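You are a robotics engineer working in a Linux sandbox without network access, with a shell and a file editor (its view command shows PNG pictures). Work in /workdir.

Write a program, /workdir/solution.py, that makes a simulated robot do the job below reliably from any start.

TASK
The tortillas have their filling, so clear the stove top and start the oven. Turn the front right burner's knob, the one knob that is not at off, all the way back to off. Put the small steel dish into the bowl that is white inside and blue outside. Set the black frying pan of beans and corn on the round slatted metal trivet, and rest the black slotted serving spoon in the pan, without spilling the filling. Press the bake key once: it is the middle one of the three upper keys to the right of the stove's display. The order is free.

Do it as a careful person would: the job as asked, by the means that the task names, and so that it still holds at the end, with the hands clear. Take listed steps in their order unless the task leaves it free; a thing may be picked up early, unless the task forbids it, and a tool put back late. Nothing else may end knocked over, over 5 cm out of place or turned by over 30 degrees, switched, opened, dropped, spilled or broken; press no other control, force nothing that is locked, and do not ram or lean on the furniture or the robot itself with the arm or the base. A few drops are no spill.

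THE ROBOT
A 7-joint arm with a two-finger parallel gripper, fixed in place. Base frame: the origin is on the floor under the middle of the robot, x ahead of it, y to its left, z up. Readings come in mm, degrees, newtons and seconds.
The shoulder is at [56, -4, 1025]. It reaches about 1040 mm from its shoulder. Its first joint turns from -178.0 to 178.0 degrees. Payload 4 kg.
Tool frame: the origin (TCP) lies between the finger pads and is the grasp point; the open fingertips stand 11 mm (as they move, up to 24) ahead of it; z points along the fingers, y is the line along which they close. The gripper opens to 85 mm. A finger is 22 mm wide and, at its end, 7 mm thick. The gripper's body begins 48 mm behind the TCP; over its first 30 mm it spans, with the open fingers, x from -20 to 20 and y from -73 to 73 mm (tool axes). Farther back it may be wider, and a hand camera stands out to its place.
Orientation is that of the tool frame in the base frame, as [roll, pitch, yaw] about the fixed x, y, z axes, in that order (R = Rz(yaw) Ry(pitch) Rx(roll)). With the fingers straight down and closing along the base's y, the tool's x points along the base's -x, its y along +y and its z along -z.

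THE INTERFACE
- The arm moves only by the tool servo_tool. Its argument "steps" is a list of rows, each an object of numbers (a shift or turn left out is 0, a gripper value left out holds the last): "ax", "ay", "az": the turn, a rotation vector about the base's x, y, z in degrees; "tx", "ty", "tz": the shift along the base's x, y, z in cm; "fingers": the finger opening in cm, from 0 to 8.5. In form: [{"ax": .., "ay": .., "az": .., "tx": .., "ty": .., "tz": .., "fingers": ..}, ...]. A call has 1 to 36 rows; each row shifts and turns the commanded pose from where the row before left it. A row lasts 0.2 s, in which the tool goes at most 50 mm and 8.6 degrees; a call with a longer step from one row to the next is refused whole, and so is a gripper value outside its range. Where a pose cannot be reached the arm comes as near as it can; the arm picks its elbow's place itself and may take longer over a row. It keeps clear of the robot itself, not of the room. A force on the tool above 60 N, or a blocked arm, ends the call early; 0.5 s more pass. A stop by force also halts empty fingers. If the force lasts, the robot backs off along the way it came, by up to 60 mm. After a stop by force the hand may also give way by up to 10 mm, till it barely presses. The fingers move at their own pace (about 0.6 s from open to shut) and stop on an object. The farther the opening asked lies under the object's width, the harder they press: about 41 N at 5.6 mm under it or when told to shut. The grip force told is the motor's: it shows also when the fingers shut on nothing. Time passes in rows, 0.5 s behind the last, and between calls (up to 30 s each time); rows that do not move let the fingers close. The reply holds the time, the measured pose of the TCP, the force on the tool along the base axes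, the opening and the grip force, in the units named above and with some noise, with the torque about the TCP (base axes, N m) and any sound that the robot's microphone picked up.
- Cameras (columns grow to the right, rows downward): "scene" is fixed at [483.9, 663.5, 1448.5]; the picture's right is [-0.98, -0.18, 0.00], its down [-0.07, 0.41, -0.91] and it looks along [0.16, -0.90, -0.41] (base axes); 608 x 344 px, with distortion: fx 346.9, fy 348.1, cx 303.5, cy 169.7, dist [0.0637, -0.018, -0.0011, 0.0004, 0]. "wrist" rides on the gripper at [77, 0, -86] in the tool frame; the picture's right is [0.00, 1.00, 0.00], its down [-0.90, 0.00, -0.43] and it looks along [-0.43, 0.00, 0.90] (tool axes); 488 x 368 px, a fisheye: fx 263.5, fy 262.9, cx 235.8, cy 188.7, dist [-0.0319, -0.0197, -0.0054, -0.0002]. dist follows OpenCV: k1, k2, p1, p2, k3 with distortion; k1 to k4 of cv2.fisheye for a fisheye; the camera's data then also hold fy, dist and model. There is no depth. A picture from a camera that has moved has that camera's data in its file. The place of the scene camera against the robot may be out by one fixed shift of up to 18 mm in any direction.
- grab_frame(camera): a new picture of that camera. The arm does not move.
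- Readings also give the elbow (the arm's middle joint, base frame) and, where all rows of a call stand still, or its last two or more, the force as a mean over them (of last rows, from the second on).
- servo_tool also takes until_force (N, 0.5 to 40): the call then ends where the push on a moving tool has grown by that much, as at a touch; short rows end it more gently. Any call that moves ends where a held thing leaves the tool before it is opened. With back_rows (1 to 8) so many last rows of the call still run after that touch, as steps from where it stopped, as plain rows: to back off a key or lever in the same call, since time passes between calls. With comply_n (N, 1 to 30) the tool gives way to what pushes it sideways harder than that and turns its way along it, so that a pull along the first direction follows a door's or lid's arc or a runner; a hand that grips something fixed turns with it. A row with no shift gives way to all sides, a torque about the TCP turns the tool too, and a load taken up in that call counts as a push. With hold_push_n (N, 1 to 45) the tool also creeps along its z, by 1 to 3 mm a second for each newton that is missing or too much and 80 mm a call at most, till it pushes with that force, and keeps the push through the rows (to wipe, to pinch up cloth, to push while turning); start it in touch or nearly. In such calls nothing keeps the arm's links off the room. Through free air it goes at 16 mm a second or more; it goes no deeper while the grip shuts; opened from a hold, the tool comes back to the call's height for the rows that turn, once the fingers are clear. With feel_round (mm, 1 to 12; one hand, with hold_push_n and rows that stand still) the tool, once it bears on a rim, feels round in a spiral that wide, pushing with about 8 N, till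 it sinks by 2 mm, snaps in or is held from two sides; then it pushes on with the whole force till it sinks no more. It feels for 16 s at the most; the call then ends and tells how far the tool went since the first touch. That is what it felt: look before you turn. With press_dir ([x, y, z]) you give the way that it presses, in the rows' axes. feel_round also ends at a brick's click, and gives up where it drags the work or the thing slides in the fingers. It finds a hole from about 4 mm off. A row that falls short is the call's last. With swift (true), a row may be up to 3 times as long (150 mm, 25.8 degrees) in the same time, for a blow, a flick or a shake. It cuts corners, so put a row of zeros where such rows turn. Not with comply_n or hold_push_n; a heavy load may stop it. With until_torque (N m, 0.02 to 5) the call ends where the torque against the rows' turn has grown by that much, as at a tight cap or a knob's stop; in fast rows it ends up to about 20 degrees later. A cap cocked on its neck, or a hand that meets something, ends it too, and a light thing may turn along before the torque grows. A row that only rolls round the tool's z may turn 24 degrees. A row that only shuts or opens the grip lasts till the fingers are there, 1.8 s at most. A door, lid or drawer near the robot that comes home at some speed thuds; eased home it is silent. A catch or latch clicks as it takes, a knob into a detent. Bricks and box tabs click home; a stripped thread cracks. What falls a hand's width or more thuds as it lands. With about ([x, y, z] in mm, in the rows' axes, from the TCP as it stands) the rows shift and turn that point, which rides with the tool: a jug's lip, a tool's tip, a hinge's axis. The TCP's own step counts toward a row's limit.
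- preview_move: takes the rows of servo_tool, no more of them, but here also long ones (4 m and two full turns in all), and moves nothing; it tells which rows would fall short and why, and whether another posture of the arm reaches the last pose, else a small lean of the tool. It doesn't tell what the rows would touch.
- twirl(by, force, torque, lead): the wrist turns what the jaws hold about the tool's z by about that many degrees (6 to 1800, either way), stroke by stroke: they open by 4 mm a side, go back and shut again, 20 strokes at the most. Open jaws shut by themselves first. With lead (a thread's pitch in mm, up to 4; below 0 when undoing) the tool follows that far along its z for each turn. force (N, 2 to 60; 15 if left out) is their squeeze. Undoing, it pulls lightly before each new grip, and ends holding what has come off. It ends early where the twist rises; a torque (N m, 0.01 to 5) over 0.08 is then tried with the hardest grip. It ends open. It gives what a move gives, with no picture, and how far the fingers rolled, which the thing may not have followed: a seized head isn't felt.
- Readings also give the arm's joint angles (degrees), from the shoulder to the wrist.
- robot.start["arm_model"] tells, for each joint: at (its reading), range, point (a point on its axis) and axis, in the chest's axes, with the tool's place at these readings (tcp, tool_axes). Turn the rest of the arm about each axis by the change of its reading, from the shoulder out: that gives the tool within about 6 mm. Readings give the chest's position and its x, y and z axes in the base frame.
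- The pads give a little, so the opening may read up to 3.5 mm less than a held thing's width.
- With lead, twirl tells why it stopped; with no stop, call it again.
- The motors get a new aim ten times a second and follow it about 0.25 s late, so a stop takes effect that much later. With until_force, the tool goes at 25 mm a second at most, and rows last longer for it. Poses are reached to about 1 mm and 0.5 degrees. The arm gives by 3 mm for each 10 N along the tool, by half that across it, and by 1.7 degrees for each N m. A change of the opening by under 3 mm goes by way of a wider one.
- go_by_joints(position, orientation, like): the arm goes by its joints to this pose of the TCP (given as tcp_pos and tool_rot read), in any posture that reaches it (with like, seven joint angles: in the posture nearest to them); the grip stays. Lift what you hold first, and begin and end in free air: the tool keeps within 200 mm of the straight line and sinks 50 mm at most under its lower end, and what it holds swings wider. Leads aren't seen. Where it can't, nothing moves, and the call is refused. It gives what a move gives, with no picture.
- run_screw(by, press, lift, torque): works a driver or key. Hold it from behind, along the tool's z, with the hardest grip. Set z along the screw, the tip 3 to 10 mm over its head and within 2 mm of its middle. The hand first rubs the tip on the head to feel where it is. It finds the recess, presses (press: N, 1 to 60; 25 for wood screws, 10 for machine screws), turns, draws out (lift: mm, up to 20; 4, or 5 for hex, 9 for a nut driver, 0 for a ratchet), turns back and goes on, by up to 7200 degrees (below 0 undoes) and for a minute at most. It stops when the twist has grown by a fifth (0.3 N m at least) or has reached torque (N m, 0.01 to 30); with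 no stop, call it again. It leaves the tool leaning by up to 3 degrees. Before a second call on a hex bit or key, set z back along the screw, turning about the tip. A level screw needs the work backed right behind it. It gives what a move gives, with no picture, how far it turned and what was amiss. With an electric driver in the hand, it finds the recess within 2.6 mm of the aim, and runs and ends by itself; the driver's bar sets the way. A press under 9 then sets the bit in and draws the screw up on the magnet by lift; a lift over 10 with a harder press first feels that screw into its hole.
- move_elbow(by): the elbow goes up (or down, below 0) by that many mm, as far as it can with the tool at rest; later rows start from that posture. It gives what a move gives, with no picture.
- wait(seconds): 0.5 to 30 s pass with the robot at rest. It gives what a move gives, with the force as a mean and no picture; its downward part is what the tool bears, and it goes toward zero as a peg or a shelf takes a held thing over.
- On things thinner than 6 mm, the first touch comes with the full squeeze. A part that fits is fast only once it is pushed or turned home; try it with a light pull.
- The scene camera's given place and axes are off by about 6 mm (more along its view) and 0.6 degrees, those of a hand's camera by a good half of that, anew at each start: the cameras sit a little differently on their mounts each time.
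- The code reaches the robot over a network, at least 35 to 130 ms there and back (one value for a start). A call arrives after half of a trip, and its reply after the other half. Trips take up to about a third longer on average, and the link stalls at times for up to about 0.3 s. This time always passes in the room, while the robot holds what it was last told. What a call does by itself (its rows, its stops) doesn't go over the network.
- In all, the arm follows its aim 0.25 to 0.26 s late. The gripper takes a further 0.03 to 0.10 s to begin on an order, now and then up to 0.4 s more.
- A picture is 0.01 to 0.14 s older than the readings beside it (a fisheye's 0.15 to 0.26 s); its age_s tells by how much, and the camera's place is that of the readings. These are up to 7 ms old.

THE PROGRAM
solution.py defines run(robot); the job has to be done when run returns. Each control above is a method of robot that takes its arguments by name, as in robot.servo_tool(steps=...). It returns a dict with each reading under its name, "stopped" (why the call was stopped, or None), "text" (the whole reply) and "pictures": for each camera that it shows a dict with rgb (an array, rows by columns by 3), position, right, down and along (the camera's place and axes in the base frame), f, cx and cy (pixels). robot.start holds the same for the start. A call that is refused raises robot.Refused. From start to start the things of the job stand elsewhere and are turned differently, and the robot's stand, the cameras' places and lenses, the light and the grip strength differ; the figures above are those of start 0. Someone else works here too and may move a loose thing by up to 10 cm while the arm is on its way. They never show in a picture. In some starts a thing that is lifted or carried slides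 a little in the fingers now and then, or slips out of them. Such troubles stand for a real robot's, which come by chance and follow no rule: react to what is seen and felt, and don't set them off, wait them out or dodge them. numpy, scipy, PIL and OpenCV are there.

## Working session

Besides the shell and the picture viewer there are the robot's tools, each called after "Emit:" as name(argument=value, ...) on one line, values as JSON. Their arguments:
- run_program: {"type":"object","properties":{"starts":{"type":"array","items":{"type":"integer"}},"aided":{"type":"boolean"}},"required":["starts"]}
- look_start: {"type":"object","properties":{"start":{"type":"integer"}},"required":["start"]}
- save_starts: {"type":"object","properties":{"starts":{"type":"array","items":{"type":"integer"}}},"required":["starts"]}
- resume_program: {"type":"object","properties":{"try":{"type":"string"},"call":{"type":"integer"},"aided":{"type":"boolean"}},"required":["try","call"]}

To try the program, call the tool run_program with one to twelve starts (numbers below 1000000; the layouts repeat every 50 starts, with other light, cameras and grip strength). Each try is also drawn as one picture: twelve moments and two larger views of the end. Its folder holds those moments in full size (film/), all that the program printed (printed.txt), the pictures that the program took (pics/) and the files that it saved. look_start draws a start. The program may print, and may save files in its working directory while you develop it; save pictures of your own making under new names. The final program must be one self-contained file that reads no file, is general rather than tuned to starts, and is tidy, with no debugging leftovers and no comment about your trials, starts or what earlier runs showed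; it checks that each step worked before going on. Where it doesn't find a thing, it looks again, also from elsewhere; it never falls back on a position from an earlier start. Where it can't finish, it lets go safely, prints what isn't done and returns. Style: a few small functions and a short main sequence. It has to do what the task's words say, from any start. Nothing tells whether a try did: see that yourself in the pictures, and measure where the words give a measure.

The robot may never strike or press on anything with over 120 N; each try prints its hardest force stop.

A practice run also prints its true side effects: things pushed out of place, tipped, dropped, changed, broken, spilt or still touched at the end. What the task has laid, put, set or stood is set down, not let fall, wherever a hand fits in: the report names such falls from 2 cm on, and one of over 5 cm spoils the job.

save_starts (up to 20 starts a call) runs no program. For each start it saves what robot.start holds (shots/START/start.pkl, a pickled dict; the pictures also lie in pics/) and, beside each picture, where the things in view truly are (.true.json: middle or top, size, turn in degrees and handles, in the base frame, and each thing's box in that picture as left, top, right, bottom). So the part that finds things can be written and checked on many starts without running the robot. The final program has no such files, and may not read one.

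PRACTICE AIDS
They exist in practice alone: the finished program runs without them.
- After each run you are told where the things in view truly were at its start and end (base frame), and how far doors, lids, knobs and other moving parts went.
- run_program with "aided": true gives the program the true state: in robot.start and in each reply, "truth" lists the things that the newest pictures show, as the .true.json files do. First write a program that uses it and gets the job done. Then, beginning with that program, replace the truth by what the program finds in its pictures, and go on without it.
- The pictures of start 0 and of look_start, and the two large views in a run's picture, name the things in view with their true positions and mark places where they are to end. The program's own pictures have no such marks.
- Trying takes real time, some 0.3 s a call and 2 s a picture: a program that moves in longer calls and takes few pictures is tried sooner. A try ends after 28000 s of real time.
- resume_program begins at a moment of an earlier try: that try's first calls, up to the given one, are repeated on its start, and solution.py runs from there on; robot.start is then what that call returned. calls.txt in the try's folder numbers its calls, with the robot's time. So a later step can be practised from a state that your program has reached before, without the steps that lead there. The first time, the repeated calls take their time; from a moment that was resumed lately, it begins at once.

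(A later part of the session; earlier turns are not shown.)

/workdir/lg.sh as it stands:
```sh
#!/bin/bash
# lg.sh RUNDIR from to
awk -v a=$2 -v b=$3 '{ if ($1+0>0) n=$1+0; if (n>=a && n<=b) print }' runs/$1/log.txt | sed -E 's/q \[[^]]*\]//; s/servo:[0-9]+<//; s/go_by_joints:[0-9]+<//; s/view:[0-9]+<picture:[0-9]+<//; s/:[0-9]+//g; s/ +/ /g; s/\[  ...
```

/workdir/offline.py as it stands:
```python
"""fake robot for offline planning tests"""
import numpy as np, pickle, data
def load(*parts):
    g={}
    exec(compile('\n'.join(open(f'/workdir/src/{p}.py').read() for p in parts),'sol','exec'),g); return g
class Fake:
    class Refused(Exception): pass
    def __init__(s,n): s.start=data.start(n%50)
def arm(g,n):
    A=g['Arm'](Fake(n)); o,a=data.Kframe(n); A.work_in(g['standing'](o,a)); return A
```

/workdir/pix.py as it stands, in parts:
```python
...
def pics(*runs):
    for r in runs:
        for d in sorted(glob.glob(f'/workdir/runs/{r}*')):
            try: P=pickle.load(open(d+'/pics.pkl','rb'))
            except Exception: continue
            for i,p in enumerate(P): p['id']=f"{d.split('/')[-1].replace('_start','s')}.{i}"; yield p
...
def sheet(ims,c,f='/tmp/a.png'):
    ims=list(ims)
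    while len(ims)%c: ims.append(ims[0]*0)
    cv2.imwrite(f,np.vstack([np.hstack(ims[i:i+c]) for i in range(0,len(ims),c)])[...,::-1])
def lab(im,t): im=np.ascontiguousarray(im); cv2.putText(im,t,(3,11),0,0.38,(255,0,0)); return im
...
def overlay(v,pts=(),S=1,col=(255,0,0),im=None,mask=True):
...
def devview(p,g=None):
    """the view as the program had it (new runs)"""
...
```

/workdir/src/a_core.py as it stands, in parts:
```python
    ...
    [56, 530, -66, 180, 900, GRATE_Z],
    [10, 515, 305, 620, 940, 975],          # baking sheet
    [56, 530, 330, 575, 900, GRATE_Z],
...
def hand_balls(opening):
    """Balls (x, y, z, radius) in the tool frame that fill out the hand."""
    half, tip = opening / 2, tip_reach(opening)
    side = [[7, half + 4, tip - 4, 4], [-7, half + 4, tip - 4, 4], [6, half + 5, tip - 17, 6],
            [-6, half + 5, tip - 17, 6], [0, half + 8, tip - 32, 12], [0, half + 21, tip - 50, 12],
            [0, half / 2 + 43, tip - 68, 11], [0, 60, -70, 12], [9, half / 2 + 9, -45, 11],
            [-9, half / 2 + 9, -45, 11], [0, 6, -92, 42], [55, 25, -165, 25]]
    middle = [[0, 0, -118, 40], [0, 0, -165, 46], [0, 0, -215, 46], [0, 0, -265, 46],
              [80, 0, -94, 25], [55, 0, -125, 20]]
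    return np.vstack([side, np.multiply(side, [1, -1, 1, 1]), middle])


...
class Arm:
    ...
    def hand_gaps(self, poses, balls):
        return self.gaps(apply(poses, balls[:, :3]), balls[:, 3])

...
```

Emit:
run_program(starts=[525,535,522,508,513,502,516,518,529,538], aided=true)

```text
start 525: the program ran to its end; ended at 522 s after 267 calls; force stops 0; side effects: none; picture: runs/034_start525/film.png
truly, at the start (base frame, mm): front right burner knob middle [421.0, 45.0, 838.0], turned to 90.0 degrees (shut 0.0, open 180.0); small steel dish middle [806.0, 297.0, 924.0], turned -122.0 degrees; leftover bowl top [422.0, -758.0, 923.0], turned -72.0 degrees; frying pan middle [601.0, 0.0, 999.0], turned -90.0 degrees; trivet middle [406.0, -169.0, 924.0], turned 14.0 degrees; black slotted spoon middle [650.0, -564.0, 930.0], turned -106.0 degrees; bake key middle [1010.0, 235.0, 1144.0], slid to -0.0 (shut 0.0, open 2.0)
truly, at the end (base frame, mm): front right burner knob middle [421.0, 45.0, 838.0], turned to 0.0 degrees (shut 0.0, open 180.0); small steel dish middle [419.0, -763.0, 935.0], turned -159.0 degrees; leftover bowl top [421.0, -758.0, 923.0], turned -72.0 degrees; frying pan middle [417.0, -260.0, 986.0], turned -85.0 degrees; black slotted spoon middle [347.0, -104.0, 980.0], turned -47.0 degrees; bake key middle [1010.0, 235.0, 1144.0], slid to -0.0 (shut 0.0, open 2.0)
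truly, parts that move: front right burner knob turns from 0 (shut) to 180 (open) degrees: 90 at the start, 0 to 90 on the way, 0 at the end; bake key slides from 0 (shut) to 2 (open) mm: -0 at the start, -0 to 1.5 on the way, -0 at the end; back right burner knob turns from 0 (shut) to 180 (open) degrees: 0 at the start, 0 to 0 on the way, 0 at the end; top drawer slides from 0 (shut) to 475 (open) mm: 0 at the start, 0 to 0 on the way, 0 at the end; browning dial turns from 0 (shut) to 240 (open) degrees: 100 at the start, 100 to 100 on the way, 100 at the end; toaster lever slides from 0 (shut) to 58 (open) mm: -0 at the start, -0 to -0 on the way, -0 at the end; blender power key slides from 0 (shut) to 2 (open) mm: -0 at the start, -0 to -0 on the way, -0 at the end; blender pulse key slides from 0 (shut) to 2 (open) mm: -0 at the start, -0 to -0 on the way, -0 at the end
dish_into_bowl: the fingers missed the dish
All done.

start 535: the program ran to its end; ended at 476 s after 235 calls; force stops 0; side effects: none; picture: runs/034_start535/film.png
truly, at the start (base frame, mm): front right burner knob middle [266.0, 259.0, 838.0], turned to 90.0 degrees (shut 0.0, open 180.0); small steel dish middle [400.0, 745.0, 924.0], turned -64.0 degrees; frying pan middle [425.0, 355.0, 999.0], turned -45.0 degrees; trivet middle [670.0, -108.0, 924.0], turned -30.0 degrees; black slotted spoon middle [739.0, 152.0, 930.0], turned -45.0 degrees; bake key middle [548.0, 810.0, 1144.0], slid to -0.0 (shut 0.0, open 2.0); back right burner knob middle [210.0, 315.0, 838.0], turned to 0.0 degrees (shut 0.0, open 180.0); top drawer middle [628.0, 76.0, 778.0], slid to 0.0 (shut 0.0, open 475.0)
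truly, at the end (base frame, mm): front right burner knob middle [266.0, 259.0, 838.0], turned to 0.2 degrees (shut 0.0, open 180.0); small steel dish middle [930.0, -207.0, 935.0], turned -163.0 degrees; leftover bowl top [928.0, -213.0, 923.0], turned 5.0 degrees; frying pan middle [708.0, -189.0, 986.0], turned -65.0 degrees; black slotted spoon middle [593.0, -65.0, 980.0], turned -25.0 degrees; bake key middle [548.0, 810.0, 1144.0], slid to -0.0 (shut 0.0, open 2.0); cereal bowl middle [928.0, -213.0, 949.0], turned 5.0 degrees; open bag of shredded cheese middle [776.0, 264.0, 1010.0], turned -47.0 degrees; top drawer middle [628.0, 76.0, 778.0], slid to 0.0 (shut 0.0, open 475.0)
truly, parts that move: front right burner knob turns from 0 (shut) to 180 (open) degrees: 90 at the start, 0.1 to 90 on the way, 0.2 at the end; bake key slides from 0 (shut) to 2 (open) mm: -0 at the start, -0 to 1.5 on the way, -0 at the end; back right burner knob turns from 0 (shut) to 180 (open) degrees: 0 at the start, 0 to 0 on the way, 0 at the end; top drawer slides from 0 (shut) to 475 (open) mm: 0 at the start, 0 to 0 on the way, 0 at the end; browning dial turns from 0 (shut) to 240 (open) degrees: 100 at the start, 100 to 100 on the way, 100 at the end; blender power key slides from 0 (shut) to 2 (open) mm: -0 at the start, -0 to -0 on the way, -0 at the end; blender pulse key slides from 0 (shut) to 2 (open) mm: -0 at the start, -0 to -0 on the way, -0 at the end; second drawer slides from 0 (shut) to 475 (open) mm: 0 at the start, 0 to 0 on the way, 0 at the end
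All done.

start 522: the program ran to its end; ended at 486 s after 242 calls; force stops 0; side effects: none; picture: runs/034_start522/film.png
truly, at the start (base frame, mm): front right burner knob middle [371.0, 95.0, 838.0], turned to 90.0 degrees (shut 0.0, open 180.0); small steel dish middle [829.0, 364.0, 924.0], turned -88.0 degrees; leftover bowl top [540.0, -654.0, 923.0], turned 63.0 degrees; frying pan middle [551.0, 50.0, 999.0], turned -90.0 degrees; trivet middle [452.0, -284.0, 924.0], turned 157.0 degrees; black slotted spoon middle [630.0, -315.0, 930.0], turned -90.0 degrees; back right burner knob middle [371.0, 174.0, 838.0], turned to 0.0 degrees (shut 0.0, open 180.0)
truly, at the end (base frame, mm): front right burner knob middle [371.0, 95.0, 838.0], turned to 0.3 degrees (shut 0.0, open 180.0); small steel dish middle [545.0, -657.0, 935.0], turned 156.0 degrees; leftover bowl top [540.0, -654.0, 923.0], turned 63.0 degrees; frying pan middle [417.0, -366.0, 986.0], turned -115.0 degrees; black slotted spoon middle [435.0, -199.0, 980.0], turned -76.0 degrees; open bag of shredded cheese middle [736.0, -262.0, 1010.0], turned -92.0 degrees
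truly, parts that move: front right burner knob turns from 0 (shut) to 180 (open) degrees: 90 at the start, 0.3 to 90 on the way, 0.3 at the end; back right burner knob turns from 0 (shut) to 180 (open) degrees: 0 at the start, 0 to 0 on the way, 0 at the end; top drawer slides from 0 (shut) to 475 (open) mm: 0 at the start, 0 to 0 on the way, 0 at the end; browning dial turns from 0 (shut) to 240 (open) degrees: 100 at the start, 100 to 100 on the way, 100 at the end; blender power key slides from 0 (shut) to 2 (open) mm: -0 at the start, -0 to -0 on the way, -0 at the end; toaster lever slides from 0 (shut) to 58 (open) mm: -0 at the start, -0 to -0 on the way, -0 at the end; blender pulse key slides from 0 (shut) to 2 (open) mm: -0 at the start, -0 to -0 on the way, -0 at the end; bake key slides from 0 (shut) to 2 (open) mm: -0 at the start, -0 to 1.5 on the way, -0 at the end
All done.

start 508: the program ran to its end; ended at 585 s after 296 calls; force stops 0; side effects: none; picture: runs/034_start508/film.png
truly, at the start (base frame, mm): front right burner knob middle [371.0, 95.0, 838.0], turned to 90.0 degrees (shut 0.0, open 180.0); small steel dish middle [724.0, 348.0, 924.0], turned 136.0 degrees; leftover bowl top [465.0, -710.0, 923.0], turned 52.0 degrees; frying pan middle [551.0, 50.0, 999.0], turned -90.0 degrees; trivet middle [447.0, -383.0, 924.0], turned 4.0 degrees; black slotted spoon middle [630.0, -315.0, 930.0], turned -90.0 degrees; bake key middle [960.0, 285.0, 1144.0], slid to -0.0 (shut 0.0, open 2.0)
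truly, at the end (base frame, mm): front right burner knob middle [371.0, 95.0, 838.0], turned to 0.1 degrees (shut 0.0, open 180.0); small steel dish middle [463.0, -715.0, 935.0], turned 126.0 degrees; leftover bowl top [465.0, -710.0, 923.0], turned 53.0 degrees; frying pan middle [404.0, -461.0, 986.0], turned -119.0 degrees; black slotted spoon middle [438.0, -294.0, 980.0], turned -81.0 degrees; bake key middle [960.0, 285.0, 1144.0], slid to -0.0 (shut 0.0, open 2.0); open bag of shredded cheese middle [736.0, -262.0, 1010.0], turned -92.0 degrees
truly, parts that move: front right burner knob turns from 0 (shut) to 180 (open) degrees: 90 at the start, 0.1 to 90 on the way, 0.1 at the end; bake key slides from 0 (shut) to 2 (open) mm: -0 at the start, -0 to 1.5 on the way, -0 at the end; back right burner knob turns from 0 (shut) to 180 (open) degrees: 0 at the start, 0 to 0 on the way, 0 at the end; top drawer slides from 0 (shut) to 475 (open) mm: 0 at the start, 0 to 0 on the way, 0 at the end; browning dial turns from 0 (shut) to 240 (open) degrees: 100 at the start, 100 to 100 on the way, 100 at the end; toaster lever slides from 0 (shut) to 58 (open) mm: -0 at the start, -0 to -0 on the way, -0 at the end; narrow cupboard drawer slides from 0 (shut) to 475 (open) mm: 0 at the start, 0 to 0 on the way, 0 at the end; blender power key slides from 0 (shut) to 2 (open) mm: -0 at the start, -0 to -0 on the way, -0 at the end
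dish_into_bowl: a move was stopped: stopped in row 8: the held thing left the tool; the commanded pose is now the measured one
dish_into_bowl: the fingers missed the dish
All done.

start 513: the program ran to its end; ended at 408 s after 215 calls; force stops 0; side effects: none; picture: runs/034_start513/film.png
truly, at the start (base frame, mm): front right burner knob middle [372.0, 82.0, 838.0], turned to 90.0 degrees (shut 0.0, open 180.0); small steel dish middle [559.0, 604.0, 924.0], turned -45.0 degrees; leftover bowl top [924.0, -442.0, 923.0], turned -45.0 degrees; frying pan middle [531.0, 178.0, 999.0], turned -45.0 degrees; trivet middle [561.0, -54.0, 924.0], turned 63.0 degrees; black slotted spoon middle [826.0, -162.0, 930.0], turned -100.0 degrees; back right burner knob middle [316.0, 138.0, 838.0], turned to 0.0 degrees (shut 0.0, open 180.0); top drawer middle [734.0, -101.0, 778.0], slid to 0.0 (shut 0.0, open 475.0)
truly, at the end (base frame, mm): front right burner knob middle [372.0, 82.0, 838.0], turned to 0.3 degrees (shut 0.0, open 180.0); small steel dish middle [928.0, -441.0, 935.0], turned -156.0 degrees; leftover bowl top [924.0, -442.0, 923.0], turned -45.0 degrees; frying pan middle [601.0, -131.0, 986.0], turned -64.0 degrees; black slotted spoon middle [493.0, 10.0, 980.0], turned -40.0 degrees; front right burner cap middle [454.0, 246.0, 930.0], turned -45.0 degrees
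truly, parts that move: front right burner knob turns from 0 (shut) to 180 (open) degrees: 90 at the start, 0.3 to 90 on the way, 0.3 at the end; back right burner knob turns from 0 (shut) to 180 (open) degrees: 0 at the start, 0 to 0 on the way, 0 at the end; top drawer slides from 0 (shut) to 475 (open) mm: 0 at the start, 0 to 0 on the way, 0 at the end; bake key slides from 0 (shut) to 2 (open) mm: -0 at the start, -0 to 1.5 on the way, -0 at the end; browning dial turns from 0 (shut) to 240 (open) degrees: 100 at the start, 100 to 100 on the way, 100 at the end; toaster lever slides from 0 (shut) to 58 (open) mm: -0 at the start, -0 to -0 on the way, -0 at the end; blender power key slides from 0 (shut) to 2 (open) mm: -0 at the start, -0 to -0 on the way, -0 at the end; blender pulse key slides from 0 (shut) to 2 (open) mm: -0 at the start, -0 to -0 on the way, -0 at the end
All done.

start 502: the program ran to its end; ended at 499 s after 246 calls; force stops 0; side effects: none; picture: runs/034_start502/film.png
truly, at the start (base frame, mm): front right burner knob middle [371.0, 95.0, 838.0], turned to 90.0 degrees (shut 0.0, open 180.0); small steel dish middle [839.0, 344.0, 924.0], turned -30.0 degrees; leftover bowl top [373.0, -718.0, 923.0], turned 131.0 degrees; frying pan middle [551.0, 50.0, 999.0], turned -90.0 degrees; trivet middle [406.0, -190.0, 924.0], turned -180.0 degrees; black slotted spoon middle [630.0, -315.0, 930.0], turned -90.0 degrees; bake key middle [960.0, 285.0, 1144.0], slid to -0.0 (shut 0.0, open 2.0)
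truly, at the end (base frame, mm): front right burner knob middle [371.0, 95.0, 838.0], turned to 0.1 degrees (shut 0.0, open 180.0); small steel dish middle [378.0, -718.0, 935.0], turned -132.0 degrees; frying pan middle [417.0, -280.0, 986.0], turned -85.0 degrees; black slotted spoon middle [350.0, -124.0, 980.0], turned -45.0 degrees; bake key middle [960.0, 285.0, 1144.0], slid to -0.0 (shut 0.0, open 2.0)
truly, parts that move: front right burner knob turns from 0 (shut) to 180 (open) degrees: 90 at the start, 0 to 90 on the way, 0.1 at the end; bake key slides from 0 (shut) to 2 (open) mm: -0 at the start, -0 to 1.5 on the way, -0 at the end; back right burner knob turns from 0 (shut) to 180 (open) degrees: 0 at the start, 0 to 0 on the way, 0 at the end; top drawer slides from 0 (shut) to 475 (open) mm: 0 at the start, 0 to 0 on the way, 0 at the end; browning dial turns from 0 (shut) to 240 (open) degrees: 100 at the start, 100 to 100 on the way, 100 at the end; blender power key slides from 0 (shut) to 2 (open) mm: -0 at the start, -0 to -0 on the way, -0 at the end; blender pulse key slides from 0 (shut) to 2 (open) mm: -0 at the start, -0 to -0 on the way, -0 at the end; narrow cupboard drawer slides from 0 (shut) to 475 (open) mm: 0 at the start, 0 to 0 on the way, 0 at the end
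All done.

start 516: the program ran to its end; ended at 467 s after 237 calls; force stops 0; side effects: none; picture: runs/034_start516/film.png
truly, at the start (base frame, mm): front right burner knob middle [266.0, 259.0, 838.0], turned to 90.0 degrees (shut 0.0, open 180.0); small steel dish middle [401.0, 755.0, 924.0], turned -37.0 degrees; frying pan middle [425.0, 355.0, 999.0], turned -45.0 degrees; trivet middle [515.0, 2.0, 924.0], turned -160.0 degrees; black slotted spoon middle [739.0, 152.0, 930.0], turned -45.0 degrees; bake key middle [548.0, 810.0, 1144.0], slid to -0.0 (shut 0.0, open 2.0)
truly, at the end (base frame, mm): front right burner knob middle [266.0, 259.0, 838.0], turned to 0.6 degrees (shut 0.0, open 180.0); small steel dish middle [932.0, -117.0, 935.0], turned -142.0 degrees; leftover bowl top [936.0, -118.0, 923.0], turned -104.0 degrees; frying pan middle [565.0, -70.0, 986.0], turned -55.0 degrees; black slotted spoon middle [431.0, 29.0, 980.0], turned -15.0 degrees; bake key middle [548.0, 810.0, 1144.0], slid to -0.0 (shut 0.0, open 2.0)
truly, parts that move: front right burner knob turns from 0 (shut) to 180 (open) degrees: 90 at the start, 0.2 to 90 on the way, 0.6 at the end; bake key slides from 0 (shut) to 2 (open) mm: -0 at the start, -0 to 1.5 on the way, -0 at the end; back right burner knob turns from 0 (shut) to 180 (open) degrees: 0 at the start, 0 to 0 on the way, 0 at the end; top drawer slides from 0 (shut) to 475 (open) mm: 0 at the start, 0 to 0 on the way, 0 at the end; browning dial turns from 0 (shut) to 240 (open) degrees: 100 at the start, 100 to 100 on the way, 100 at the end; blender power key slides from 0 (shut) to 2 (open) mm: -0 at the start, -0 to -0 on the way, -0 at the end; blender pulse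 key slides from 0 (shut) to 2 (open) mm: -0 at the start, -0 to -0 on the way, -0 at the end; second drawer slides from 0 (shut) to 475 (open) mm: 0 at the start, 0 to 0 on the way, 0 at the end
All done.

start 518: the program ran to its end; ended at 416 s after 211 calls; force stops 0; side effects: none; picture: runs/034_start518/film.png
truly, at the start (base frame, mm): front right burner knob middle [271.0, -205.0, 838.0], turned to 90.0 degrees (shut 0.0, open 180.0); small steel dish middle [702.0, 50.0, 924.0], turned 70.0 degrees; leftover bowl top [366.0, -843.0, 923.0], turned 124.0 degrees; frying pan middle [451.0, -250.0, 999.0], turned -90.0 degrees; trivet middle [292.0, -505.0, 924.0], turned -146.0 degrees; black slotted spoon middle [530.0, -615.0, 930.0], turned -90.0 degrees; bake key middle [860.0, -15.0, 1144.0], slid to -0.0 (shut 0.0, open 2.0); right grate middle [564.0, -147.0, 927.0], turned -90.0 degrees
truly, at the end (base frame, mm): front right burner knob middle [271.0, -205.0, 838.0], turned to 0.1 degrees (shut 0.0, open 180.0); small steel dish middle [370.0, -844.0, 935.0], turned -48.0 degrees; leftover bowl top [366.0, -843.0, 923.0], turned 124.0 degrees; frying pan middle [257.0, -586.0, 986.0], turned -114.0 degrees; black slotted spoon middle [275.0, -415.0, 980.0], turned -75.0 degrees; bake key middle [860.0, -15.0, 1144.0], slid to -0.0 (shut 0.0, open 2.0); open bag of shredded cheese middle [636.0, -562.0, 1010.0], turned -92.0 degrees
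truly, parts that move: front right burner knob turns from 0 (shut) to 180 (open) degrees: 90 at the start, 0.1 to 90 on the way, 0.1 at the end; bake key slides from 0 (shut) to 2 (open) mm: -0 at the start, -0 to 1.5 on the way, -0 at the end; back right burner knob turns from 0 (shut) to 180 (open) degrees: 0 at the start, 0 to 0 on the way, 0 at the end; top drawer slides from 0 (shut) to 475 (open) mm: 0 at the start, 0 to 0 on the way, 0 at the end; browning dial turns from 0 (shut) to 240 (open) degrees: 100 at the start, 100 to 100 on the way, 100 at the end; toaster lever slides from 0 (shut) to 58 (open) mm: -0 at the start, -0 to -0 on the way, -0 at the end; blender power key slides from 0 (shut) to 2 (open) mm: -0 at the start, -0 to -0 on the way, -0 at the end; blender pulse key slides from 0 (shut) to 2 (open) mm: -0 at the start, -0 to -0 on the way, -0 at the end
All done.

start 529: the program ran to its end; ended at 449 s after 223 calls; force stops 0; side effects: none; picture: runs/034_start529/film.png
truly, at the start (base frame, mm): front right burner knob middle [371.0, -105.0, 838.0], turned to 90.0 degrees (shut 0.0, open 180.0); small steel dish middle [761.0, 148.0, 924.0], turned 26.0 degrees; frying pan middle [551.0, -150.0, 999.0], turned -90.0 degrees; trivet middle [368.0, -597.0, 924.0], turned -89.0 degrees; black slotted spoon middle [630.0, -515.0, 930.0], turned -90.0 degrees; bake key middle [960.0, 85.0, 1144.0], slid to -0.0 (shut 0.0, open 2.0)
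truly, at the end (base frame, mm): front right burner knob middle [371.0, -105.0, 838.0], turned to 0.0 degrees (shut 0.0, open 180.0); small steel dish middle [417.0, -833.0, 935.0], turned -4.0 degrees; leftover bowl top [417.0, -828.0, 923.0], turned 20.0 degrees; frying pan middle [326.0, -673.0, 986.0], turned -119.0 degrees; black slotted spoon middle [357.0, -506.0, 980.0], turned -80.0 degrees; bake key middle [960.0, 85.0, 1144.0], slid to -0.0 (shut 0.0, open 2.0); cereal bowl middle [417.0, -828.0, 949.0], turned 20.0 degrees; top drawer middle [498.0, -490.0, 778.0], slid to 0.0 (shut 0.0, open 475.0); open bag of shredded cheese middle [736.0, -462.0, 1010.0], turned -92.0 degrees
truly, parts that move: front right burner knob turns from 0 (shut) to 180 (open) degrees: 90 at the start, -0 to 90 on the way, 0 at the end; bake key slides from 0 (shut) to 2 (open) mm: -0 at the start, -0 to 1.5 on the way, -0 at the end; broil key slides from 0 (shut) to 2 (open) mm: -0 at the start, -0 to -0 on the way, -0 at the end; key lock key slides from 0 (shut) to 2 (open) mm: -0 at the start, -0 to -0 on the way, -0 at the end; off key slides from 0 (shut) to 2 (open) mm: -0 at the start, -0 to -0 on the way, -0 at the end; up arrow key slides from 0 (shut) to 2 (open) mm: -0 at the start, -0 to -0 on the way, -0 at the end; down arrow key slides from 0 (shut) to 2 (open) mm: -0 at the start, -0 to -0 on the way, -0 at the end; oven light key slides from 0 (shut) to 2 (open) mm: -0 at the start, -0 to -0 on the way, -0 at the end
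All done.

start 538: the program ran to its end; ended at 431 s after 214 calls; force stops 0; side effects: none; picture: runs/034_start538/film.png
truly, at the start (base frame, mm): front right burner knob middle [337.0, 188.0, 838.0], turned to 90.0 degrees (shut 0.0, open 180.0); small steel dish middle [523.0, 723.0, 924.0], turned -115.0 degrees; leftover bowl top [935.0, -406.0, 923.0], turned -79.0 degrees; frying pan middle [496.0, 284.0, 999.0], turned -45.0 degrees; trivet middle [577.0, -37.0, 924.0], turned -124.0 degrees; black slotted spoon middle [810.0, 81.0, 930.0], turned -45.0 degrees; back right burner knob middle [281.0, 244.0, 838.0], turned to 0.0 degrees (shut 0.0, open 180.0)
truly, at the end (base frame, mm): front right burner knob middle [337.0, 188.0, 838.0], turned to 0.0 degrees (shut 0.0, open 180.0); small steel dish middle [939.0, -405.0, 935.0], turned 120.0 degrees; leftover bowl top [935.0, -407.0, 923.0], turned -79.0 degrees; frying pan middle [622.0, -114.0, 986.0], turned -59.0 degrees; black slotted spoon middle [493.0, -2.0, 980.0], turned -20.0 degrees
truly, parts that move: front right burner knob turns from 0 (shut) to 180 (open) degrees: 90 at the start, 0 to 90 on the way, 0 at the end; back right burner knob turns from 0 (shut) to 180 (open) degrees: 0 at the start, 0 to 0 on the way, 0 at the end; bake key slides from 0 (shut) to 2 (open) mm: -0 at the start, -0 to 1.5 on the way, -0 at the end; top drawer slides from 0 (shut) to 475 (open) mm: 0 at the start, 0 to 0 on the way, 0 at the end; browning dial turns from 0 (shut) to 240 (open) degrees: 100 at the start, 100 to 100 on the way, 100 at the end; toaster lever slides from 0 (shut) to 58 (open) mm: -0 at the start, -0 to -0 on the way, -0 at the end; blender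 power key slides from 0 (shut) to 2 (open) mm: -0 at the start, -0 to -0 on the way, -0 at the end; blender pulse key slides from 0 (shut) to 2 (open) mm: -0 at the start, -0 to -0 on the way, -0 at the end
All done.
```

```bash
cd /workdir; python3 rep.py 034 -s | cut -c1-220; for s in 525 508; do n=$(grep "TROUBLE the fingers missed" runs/034_start$s/log.txt | head -1 | sed -E 's/.*call ([0-9]+).*/\1/'); ./lg.sh 034_start$s $((n-8)) $((n+8)) 150 | grep -v go_by; done
```

```text
034s502 MOVED small steel dish [   2.3 -815.   941. ] [   1.3 -813.   935. ] -135.0 -132.0 1 call 105
034s508 TROUBLE a move was stopped: stopped in row 8: the held thing left the tool; the commanded pose is now the measured one call 95 move:403<pick:908<pi
034s508 TROUBLE the fingers missed the dish call 120 pick:906<pick_dish:1019<dish_into_bowl:1053
034s525 TROUBLE the fingers missed the dish call 86 pick:906<pick_dish:1019<dish_into_bowl:1053
034s525 MOVED small steel dish [   1.9 -809.1  940. ] [  -0.1 -806.1  935. ] -151.0 -159.0 1 call 125
034s535 MOVED small steel dish [ 135.8 -801.1  941. ] [ 135.9 -798.3  935. ] -169.0 -163.0 1 call 100
spot_stove n 10 true scores [53.  53.9 65.5] rej 0 mean [-4.9 -2.7 -0.5] sd [7.6 4.  0.5] max [19.8  8.1  1.8] | false []
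spot_pan n 119 true scores [36.  63.8 78. ] rej 0 mean [-0.4  0.6  0. ] sd [1.9 1.7 0.3] max [6.  4.7 0.7] | false []
measure_stove n 10 true scores [62.  66.5 73.5] rej 0 mean [-0.8 -1.4  0. ] sd [1.7 1.9 0.2] max [3.4 4.4 0.3] | false []
spot_bowl n 54 true scores [42.  48.4 67. ] rej 0 mean [ 0.9 -0.6  0. ] sd [1.4 1.1 0. ] max [4.8 3.1 0. ] | false [('034s502.13', 0.13)]
shows_dish 20 of 33
spot_dish n 38 true scores [48.  54.5 84. ] rej 2 mean [-1.3  0.3  0. ] sd [1.  1.1 0. ] max [3.6 3.1 0. ] | false [('034s522.20', 0.33), ('034s522.19', 0.25)]
spot_spoon n 30 true scores [58.  71.9 84. ] rej 0 mean [0.1 0.1 0.1] sd [1.3 2.2 0.4] max [2.6 4.7 0.8] | false []
spot_shifted n 26 true scores [40.  45.5 58. ] rej 0 mean [-1.2 -0.1  0. ] sd [2.  2.  0.3] max [7.  4.  0.6] | false []
shows_spoon 20 of 20
spot_trivet n 26 true scores [69.  72.5 83.5] rej 0 mean [-0.4  0.6  0. ] sd [1.2 0.9 0. ] max [2.9 2.6 0. ] | false []
watch_trivet n 80 true scores [24.  33.9 48. ] rej 30 mean [0.8 5.1 0. ] sd [ 8.  14.2  0. ] max [12.9 27.4  0. ] | false [('034s522.43', 0.5), ('034s529.39', 0.41), ('034s535.41', 0.41)]
spot_key n 10 true scores [75.  79.5 88. ] rej 0 mean [-1.3 -1.1  0. ] sd [1.3 1.2 0. ] max [2.7 2.5 0. ] | false []
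knob -5 5 14 [ 0.2  0.3 -0.3  0.7]; knob 5 60 6 [ 0.2  0.3 -0.5  0.5]; unseen ['034s502', '034s508', '034s513', '034s516', '034s518', '034s522', '034s525', '034s529', '034s535', '034s538']
78 PIC 18 wrist sighting<find<dish_into_bowl
#S spot_dish pic 18 0.78 ok 386.4 253.4 912.0 0.0 err 0.7 -0.9 0.0
79 servo t139 [319.1 227. 1077.1] e F [-0.1 0.2 0. ] w 21.6 0.0 grip<pick<pick_dish<dish_into_bowl
82 servo t147 [279.6 238.3 1017.8] e F [-0.7 -1.1 0.2] w 21.6 0.1 move<pick<pick_dish<dish_into_bowl
83 servo t150 [315.9 257.8 972.9] e F [-0.7 0.7 0.3] w 21.6 0.1 move<pick<pick_dish<dish_into_bowl
84 PIC 19 wrist sighting<check_unmoved<pick<pick_dish<dish_into_bowl
#S spot_dish pic 19 0.68 ok 382.1 253.0 912.0 0.0 err -3.6 -1.3 0.0
85 servo t151 [318.4 258.6 970.4] e F [0.2 0.6 0.8] w 21.6 0.1 stopped in row 1: the force on the tool changed by as much as was aske move<pinch<pick<
86 servo t152 [318.4 258.6 970.4] e F [-0.3 0.8 0.9] w 21.6 0.2 grip<pick<pick_dish<dish_into_bowl
## TROUBLE the fingers missed the dish call 86 pick<pick_dish<dish_into_bowl
87 servo t154 [319.5 259. 1061.8] e F [0.4 0.2 -0.8] w 21.6 0.1 move<withdraw
92 PIC 20 wrist sighting<find<dish_is_in_bowl<dish_into_bowl
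#S spot_bowl pic 20 0.71 ok 3.9 -801.4 915.0 139.4 err 1.0 -0.3 0.0
116 servo t215 [234.5 269. 1008.9] e F [0.5 -0.3 -0.2] w 21.9 0.1 move<pick<pick_dish<dish_into_bowl
117 servo t218 [272.3 245.7 969.8] e F [0.6 0.1 -1.1] w 21.9 0.1 move<pick<pick_dish<dish_into_bowl
118 PIC 24 wrist sighting<check_unmoved<pick<pick_dish<dish_into_bowl
#S spot_dish pic 24 0.57 ok 343.2 244.9 912.0 0.0 err -0.3 -0.2 0.0
119 servo t220 [288.3 236. 954.2] e F [-0.9 -1.4 0.8] w 21.9 0.0 stopped in row 2: the force on the tool changed by as much as was aske move<pinch<pic
120 servo t221 [288.3 236.2 954.4] e F [0.7 -1.8 0.4] w 21.9 0.1 grip<pick<pick_dish<dish_into_bowl
## TROUBLE the fingers missed the dish call 120 pick<pick_dish<dish_into_bowl
121 servo t223 [270.8 246.6 1060.4] e F [-0.1 -0. 0.5] w 21.9 0.1 move<withdraw
126 PIC 25 wrist sighting<find<dish_is_in_bowl<dish_into_bowl
#S spot_bowl pic 25 0.69 ok 96.2 -804.9 915.0 93.9 err 0.5 -0.4 0.0
```

View /workdir/runs/034_start508/film.png

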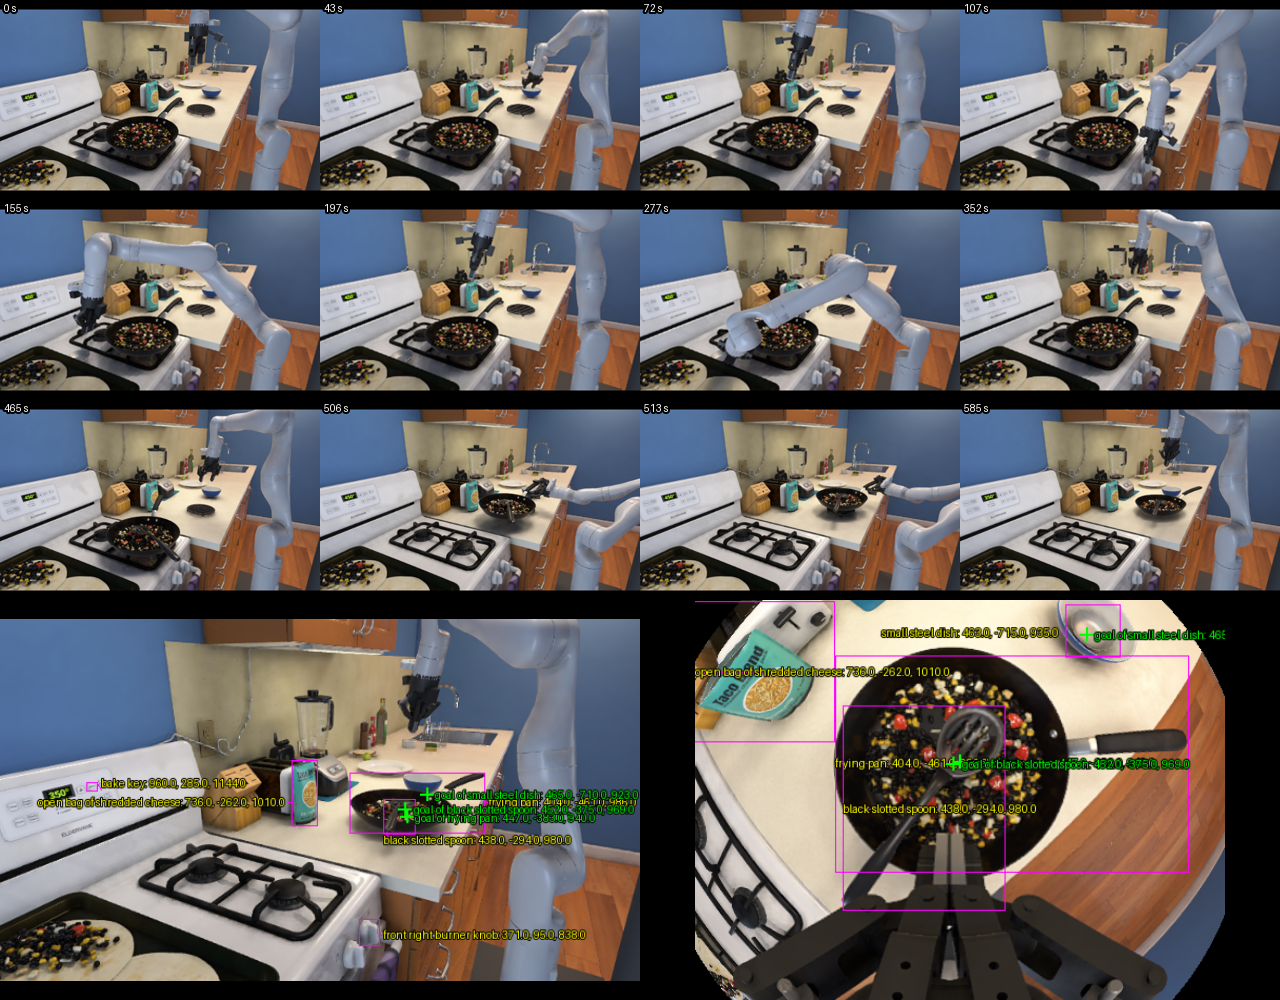

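```bash
cd /workdir; grep -H "as much as was" runs/02[4-9]_*/log.txt runs/03*/log.txt | grep -v "put:\|push_knob\|pinch_knob" | sed -E 's/runs\///; s/\/log.txt//; s/q \[[^]]*\]//; s/the force on the tool changed.*servo:[0-9]+</ /; s/:[0-9]+//g; s/ +/ /g' | cut -c1-190 | head -40
cat > t.py <<'E'
from pix import *
import offline
ims=[]
for p in pics('034_start525','034_start508'):
    if p['id'] in('034s525.19','034s508.24'):
        g=G; v=devview(p); ims.append(lab(overlay(v,mask=False),p['id']))
        A=g['Arm'].__new__(g['Arm']); A.boxes=g['FURNITURE']; 
        for d in (0,5,25,40):
            T=p['tcp']@g['shift']([0,0,d]); b=g['hand_balls'](22)
            A.things={}; f=A.hand_gaps(T,b); A.things=p['things']; A.boxes=g['FURNITURE'][:0]; t=A.hand_gaps(T,b); A.boxes=g['FURNITURE']
            i,j=f.argmin(),t.argmin()
            print(p['id'],d,'furn',f[i].round(),b[i],g['apply'](T,b[i,:3]),'things',t[j].round(),b[j],g['apply'](T,b[j,:3]))
        print(np.round(p['tcp'][:3,:3].T,2).tolist(), p['seen']['dish'][:3,3])
sheet(ims,2)
E
python3 t.py
```

```text
028_start315 servo t466 [302. 240.4 948.2] e F [ 0.9 -0. 1.6] M [0.09, 0.06, 0.02] w 21.7 0.1 stopped in row 2: move<pick<pick_dish
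034_start508 servo t220 [288.3 236. 954.2] e F [-0.9 -1.4 0.8] M [0.04, 0.04, 0.1] w 21.9 0.0 stopped in row 2: move<pinch<pick<pick_dish<dish_into_bowl
034_start508 servo t277 [292.5 231.9 949.1] e F [ 0.6 -0.6 1.7] M [0.03, 0.0, 0.1] w 21.9 0.1 stopped in row 2: move<pinch<pick<pick_dish<dish_into_bowl
034_start525 servo t151 [318.4 258.6 970.4] e F [0.2 0.6 0.8] M [-0.0, 0.06, -0.04] w 21.6 0.1 stopped in row 1: move<pinch<pick<pick_dish<dish_into_bowl
034s525.19 0 furn 24.0 [  7.  -15.   20.3   4. ] [318.2 276.6 954.8] things 15.0 [  0.  -6. -92.  42.] [ 254.5  232.3 1036.7]
034s525.19 5 furn 23.0 [  7.  -15.   20.3   4. ] [321.3 278.1 951.2] things 14.0 [  0.  -6. -92.  42.] [ 257.6  233.8 1033.1]
034s525.19 25 furn 14.0 [ -7.  -15.   20.3   4. ] [331.1 272.4 929.6] things 13.0 [  0.  -6. -92.  42.] [ 269.9  239.9 1018.6]
034s525.19 40 furn 3.0 [ -7.  -15.   20.3   4. ] [340.4 277.  918.7] things 15.0 [   0.    0. -118.   40.] [ 267.7  233.9 1029.4]
[[0.18, 0.84, 0.51], [0.77, -0.44, 0.47], [0.62, 0.31, -0.72]] [386.4 253.4 912. ]
034s508.24 0 furn 16.0 [  0.   6. -92.  42.] [ 209.2  280.4 1027.4] things 26.0 [  0.  60. -70.  12.] [181.8 247.6 987.7]
034s508.24 5 furn 14.0 [  0.   6. -92.  42.] [ 212.4  278.3 1024.1] things 25.0 [  0.  60. -70.  12.] [185.  245.6 984.4]
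034s508.24 25 furn 8.0 [  0.   6. -92.  42.] [ 225.1  270.2 1011. ] things 25.0 [  0.  60. -70.  12.] [197.7 237.5 971.2]
034s508.24 40 furn 3.0 [-7.  15.  20.3  4. ] [298.4 220.3 919.1] things 21.0 [  0.   6. -92.  42.] [ 234.6  264.2 1001.2]
[[0.1, -0.8, 0.59], [-0.77, -0.44, -0.47], [0.64, -0.41, -0.66]] [342.8 245.4 912. ]
```

View /tmp/a.png

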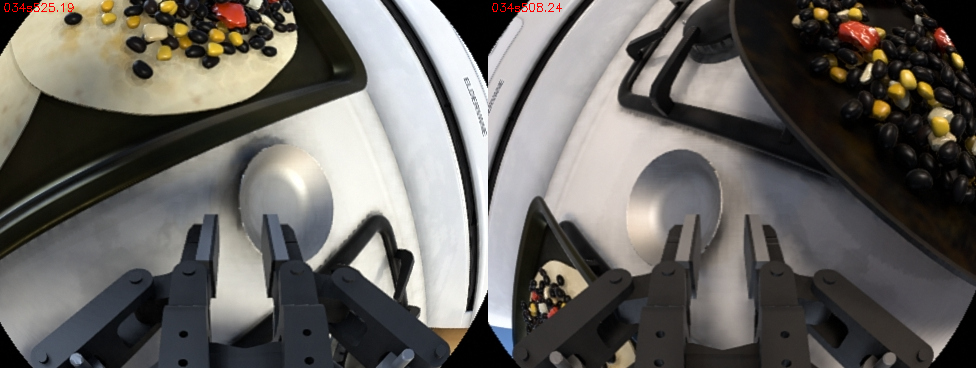

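```bash
cd /workdir; grep -E "^(81|82|83|85|86) " runs/034_start525/log.txt | cut -c1-160; grep -E "as much as was" runs/028_start315/log.txt | cut -c1-140| head -5; cat dishplan.py; cat offline.py
```

```text
81 go_by t146 [ 317.6  258.  1064. ] e F [-0.3  0.3 -0.1] M [0.0, 0.0, -0.02] w 21.6 0.1 q [19 33 -7 74  3 30 44]   go_by_joints:367<travel:360<begin:377<pick:8
82 servo t147 [ 279.6  238.3 1017.8] e F [-0.7 -1.1  0.2] M [0.05, -0.02, 0.04] w 21.6 0.1 q [18 30 -7 88  3 18 44]   servo:382<move:397<pick:899<pick_dish:1019
83 servo t150 [315.9 257.8 972.9] e F [-0.7  0.7  0.3] M [0.02, 0.01, -0.01] w 21.6 0.1 q [19 38 -6 83  4 16 43]   servo:382<move:397<pick:900<pick_dish:1019<di
85 servo t151 [318.4 258.6 970.4] e F [0.2 0.6 0.8] M [-0.0, 0.06, -0.04] w 21.6 0.1 q [20 38 -6 82  4 16 43] stopped in row 1: the force on the tool changed by
86 servo t152 [318.4 258.6 970.4] e F [-0.3  0.8  0.9] M [-0.06, 0.04, -0.03] w 21.6 0.2 q [20 38 -6 82  4 16 43]   servo:382<grip:414<pick:905<pick_dish:1019<d
69 servo t139 [344.1 241.5 982.2] e F [-0.  -2.8  0.4] M [0.04, -0.03, -0.06] w 5.3 22.5 q [  10   19   -8  115   75   25 -139] stopped in r
98 servo t204 [ 263.7 -528.   951.8] e F [-0.6  0.2  0. ] M [-0.02, -0.02, -0.01] w 15.9 25.4 q [-45  62   6  41  39  43 -62] stopped in row
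127 servo t262 [385.9 243.7 951.4] e F [ 0.2 -0.3  0.1] M [-0.03, 0.01, 0.0] w 5.5 22.8 q [-17  51   0  61 -43  85  91] stopped in row 4: th
152 servo t319 [ 264.  -529.9  952.6] e F [0.  0.1 1.1] M [-0.06, 0.01, 0.05] w 15.6 24.7 q [-47  59   5  48  38  35 -68] stopped in row 4: 
179 servo t375 [387.4 241.9 955.8] e F [-0.  -0.9  0.5] M [-0.01, 0.0, -0.02] w 4.1 21.1 q [-17  51   0  60 -43  86  90] stopped in row 4: t
from spoonplan import *
import sys
stands={}
for s in range(40):
    o,a=data.Kframe(s); stands.setdefault((round(o[0]/10),round(o[1]/10),round(a)),s)
L=list(stands.values()); L=L[int(sys.argv[1])::2]
opts=list(itertools.product(range(-180, 180, 10), (-50, -42, -35, 35, 42, 50), (28, 18)))
for s in L:
    row=[]
    for x,y in ((100,255),(180,255),(240,255),(300,226),(420,226),(525,230),(525,262)):
        A=offline.arm(G,s); note(A,'pan',standing(BURNER,-95.5))
        try: G['pick_dish'](A,standing([x,y,912],0)); row.append(str(opts[A.n]).replace(' ',''))
        except Trouble: row.append('NO')
    print(s,A.shoulder[:2],*row,flush=True)
"""fake robot for offline planning tests"""
import numpy as np, pickle, data
def load(*parts):
    g={}
    exec(compile('\n'.join(open(f'/workdir/src/{p}.py').read() for p in parts),'sol','exec'),g); return g
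class Fake:
    class Refused(Exception): pass
    def __init__(s,n): s.start=data.start(n%50)
def arm(g,n):
    A=g['Arm'](Fake(n)); o,a=data.Kframe(n); A.work_in(g['standing'](o,a)); return A
```

```bash
cd /workdir; grep -E "^(115|116|117|119|120|121) " runs/034_start508/log.txt | cut -c1-140; n=$(grep "t277" runs/034_start508/log.txt | head -1 | cut -d' ' -f1); grep -E "^($((n-3))|$((n-2))|$n|$((n+1))|$((n+2))) " runs/034_start508/log.txt | cut -c1-140; grep "#S spot_dish" runs/034_start508/log.txt;  grep -E "^(9[0-5]) " runs/034_start508/log.txt | cut -c1-140
```

```text
115 go_by t214 [ 272.7  245.5 1059.7] e F [0.9 0.  1. ] M [-0.03, -0.01, -0.04] w 21.9 0.0 q [  54   45    8   56   44   75 -130]   go_by_jo
116 servo t215 [ 234.5  269.  1008.9] e F [ 0.5 -0.3 -0.2] M [-0.02, -0.04, 0.05] w 21.9 0.1 q [  58   46    9   63   45   72 -139]   servo:
117 servo t218 [272.3 245.7 969.8] e F [ 0.6  0.1 -1.1] M [0.02, 0.0, -0.02] w 21.9 0.1 q [  55   49   10   65   46   66 -139]   servo:382<m
119 servo t220 [288.3 236.  954.2] e F [-0.9 -1.4  0.8] M [0.04, 0.04, 0.1] w 21.9 0.0 q [  53   50   10   65   46   63 -139] stopped in row
120 servo t221 [288.3 236.2 954.4] e F [ 0.7 -1.8  0.4] M [0.09, 0.08, 0.05] w 21.9 0.1 q [  53   50   10   65   46   63 -139]   servo:382<g
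121 servo t223 [ 270.8  246.6 1060.4] e F [-0.1 -0.   0.5] M [-0.04, 0.03, -0.03] w 21.9 0.1 q [  55   45   10   56   43   75 -129]   servo:
144 servo t271 [ 233.9  269.2 1009.2] e F [ 0.2  0.2 -0.3] M [-0.05, 0.03, -0.02] w 21.9 0.1 q [  59   46    9   63   45   72 -138]   servo:
145 servo t275 [271.8 245.6 969.9] e F [ 0.2 -0.2  0.1] M [-0.03, -0.01, 0.0] w 21.9 0.0 q [  55   49   10   65   46   66 -139]   servo:382<
147 servo t277 [292.5 231.9 949.1] e F [ 0.6 -0.6  1.7] M [0.03, 0.0, 0.1] w 21.9 0.1 q [  52   51   10   66   46   62 -140] stopped in row 
148 servo t278 [291.9 233.  950.8] e F [-1.2 -1.7  2.4] M [0.2, 0.08, 0.12] w 3.1 28.8 q [  53   51   10   66   46   62 -140]   servo:382<gr
149 servo t280 [ 297.   229.7 1043.3] e F [0.3 0.2 0.4] M [-0.0, 0.02, 0.01] w 2.8 28.5 q [  52   46   10   57   44   72 -129]   servo:382<m
#S spot_dish pic 17 0.82 ok 351.2 256.3 912.0 0.0 err -1.3 2.2 0.0
#S spot_dish pic 18 0.93 ok 350.1 254.9 912.0 0.0 err -2.4 0.8 0.0
#S spot_dish pic 19 0.56 ok 350.8 254.1 912.0 0.0 err -1.7 -0.1 0.0
#S spot_dish pic 23 0.88 ok 342.8 245.4 912.0 0.0 err -0.7 0.3 0.0
#S spot_dish pic 24 0.57 ok 343.2 244.9 912.0 0.0 err -0.3 -0.2 0.0
#S spot_dish pic 28 0.92 ok 342.1 245.2 912.0 0.0 err -1.4 0.2 0.0
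#S spot_dish pic 29 0.54 ok 342.1 245.6 912.0 0.0 err -1.4 0.5 0.0
90 servo t163 [ 243.   267.  1017.1] e F [0.4 0.  0.5] M [0.0, -0.01, 0.02] w 21.7 0.1 q [  56   42    9   66   40   66 -133]   servo:382<mo
91 servo t166 [280.9 249.  972.9] e F [-0.6  0.6  0. ] M [0.01, 0.03, 0.0] w 21.7 0.1 q [  52   46   10   66   40   60 -134]   servo:382<mov
92 PIC 19 wrist  view:433<picture:426<sighting:775<check_unmoved:821<pick:902<pick_dish:1019<dish_into_bowl:1053
93 servo t168 [305.9 237.9 943.8] e F [ 0.4 -0.5 -0.5] M [0.01, 0.02, 0.01] w 21.7 0.0 q [  50   49   11   66   41   56 -134]   servo:382<mo
94 servo t169 [306.  237.8 944.2] e F [ 0.2 -0.2  0.9] M [-0.01, -0.0, -0.01] w 5.3 31.8 q [  50   49   11   66   41   56 -134]   servo:382<
95 servo t171 [ 297.3  229.8 1016.2] e F [0.1 0.8 1.1] M [0.04, 0.09, 0.02] w 0.1 27.8 q [  50   44   10   63   39   62 -128] stopped in row
```

```bash
cd /workdir; python3 - <<'E'
def sub(f,a,b,n=1):
    s=open(f).read(); assert s.count(a)==n,(f,a,s.count(a)); open(f,'w').write(s.replace(a,b))
A='src/a_core.py'
sub(A,'[80, 0, -94, 25], [55, 0, -125, 20]]','[80, 0, -94, 25], [55, 0, -125, 20], [-20, 0, -82, 22]]')
sub(A,'[10, 515, 305, 620, 940, 975],','[10, 515, 300, 620, 940, 975],')
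E
cat spoonplan.py | head -30; (OMP_NUM_THREADS=1 timeout 550 python3 dishplan.py 0 > /tmp/d0.txt 2>&1 &  OMP_NUM_THREADS=1 timeout 550 python3 dishplan.py 1 > /tmp/d1.txt 2>&1; wait); cat /tmp/d0.txt /tmp/d1.txt
```

```text
import offline,data,numpy as np,time,sys
G=offline.load('a_core','b_vision','c_steps'); globals().update({k:v for k,v in G.items() if not k.startswith('__')})
np.set_printoptions(suppress=True,precision=0)
def things(s):
    K=np.linalg.inv(standing(*data.Kframe(s))); T={}
    import glob,json,re
    for n,t in data.truth(s).items():
        T[n]=apply(K,t.get('centre',t.get('top')))
        if 'spoon' in n: T['az']=azimuth_of(T[n]-apply(K,t['handles'][0]))
    return T
class Done(Exception): pass
def fakepick(arm,name,paths,costs,opening):
    n,q=arm.plan(paths,opening,costs); arm.n=n; return n
G['pick']=fakepick
def test(s,place,az,roll,T):
    A=offline.arm(G,s); note(A,'pan',standing(BURNER,-95.5))
    if 'leftover bowl' in T: note(A,'bowl',standing([*T['leftover bowl'][:2],915],0))
    sp=standing([*place[:2],930],az)@turn(X,roll); t=time.time()
    try: ih=G['pick_spoon'](A,sp)
    except Trouble: return 'NO PICK %.0fs'%(time.time()-t)
    n=A.n; o=list(itertools.product(range(-50,51,10),range(-40,41,8),(0,180),SPOON_GRIPS[:,0],(14,20)))[n]; t=time.time()-t
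    pan=A.seen['pan']; sides=np.arange(-30,76,15); rests=[pan@turn(Z,x)@SPOON_AT_REST@np.linalg.inv(ih) for x in sides]
    try: k,_=A.plan([[shift(130*Z)@r,r] for r in rests],25,.5*np.abs(sides-45))
    except Trouble: return f'{tuple(map(int,o))} NO PUT'
    return f'{tuple(map(int,o))} side {sides[k]} {t:.0f}s'
if __name__=='__main__':
  if sys.argv[1]=='nom':
    seen=set()
    for s in range(40):
        T=things(s)
0 [-315.  101.] (40,-35,18) (30,-35,28) (30,-35,28) (20,-35,28) (30,-42,28) (30,-42,28) (50,-42,28)
3 [-330.   58.] (40,-42,28) (30,-35,28) (30,-35,28) (20,-35,28) (-30,35,28) (-40,42,28) (-10,42,28)
6 [-306.  208.] (0,35,28) (30,-35,28) (30,-35,28) (20,-35,28) (-40,35,28) (-40,42,28) (-10,42,28)
11 [-314.  150.] (0,35,28) (30,-35,28) (30,-35,28) (20,-35,28) (30,-42,28) (30,-42,28) (50,-42,28)
15 [-214.  201.] (0,35,18) (30,-35,18) (20,-35,18) (20,-35,28) (-30,35,28) (-30,42,28) (-10,42,28)
23 [-276. -198.] (-30,42,28) (-30,42,28) (30,-35,28) (20,-35,28) (-30,35,28) (-30,42,28) (-10,42,28)
30 [-258. -150.] (50,-42,28) (-30,42,28) (30,-35,28) (20,-35,28) (30,-42,28) (-40,42,28) (50,-42,28)
2 [-308. -100.] (50,-42,28) (-30,35,28) (30,-35,28) (20,-35,28) (-30,35,28) (-30,42,28) (-10,42,28)
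5 [-259.  200.] (0,35,28) (30,-35,18) (30,-35,18) (20,-35,28) (20,-35,28) (30,-42,28) (50,-42,28)
10 [-262.  150.] (0,35,18) (30,-35,28) (30,-35,28) (20,-35,28) (-30,35,28) (-30,42,28) (-10,42,28)
13 [-282.  158.] (0,35,28) (30,-35,18) (30,-35,18) (20,-35,28) (20,-35,28) (30,-42,28) (50,-42,28)
16 [-329.  -43.] (50,-42,28) (-30,35,28) (30,-35,28) (20,-35,28) (-30,35,28) (-40,42,28) (-10,42,28)
25 [-363.  -50.] (50,-42,28) (30,-35,28) (30,-35,28) (20,-35,28) (30,-42,28) (-40,42,28) (-20,42,28)
```

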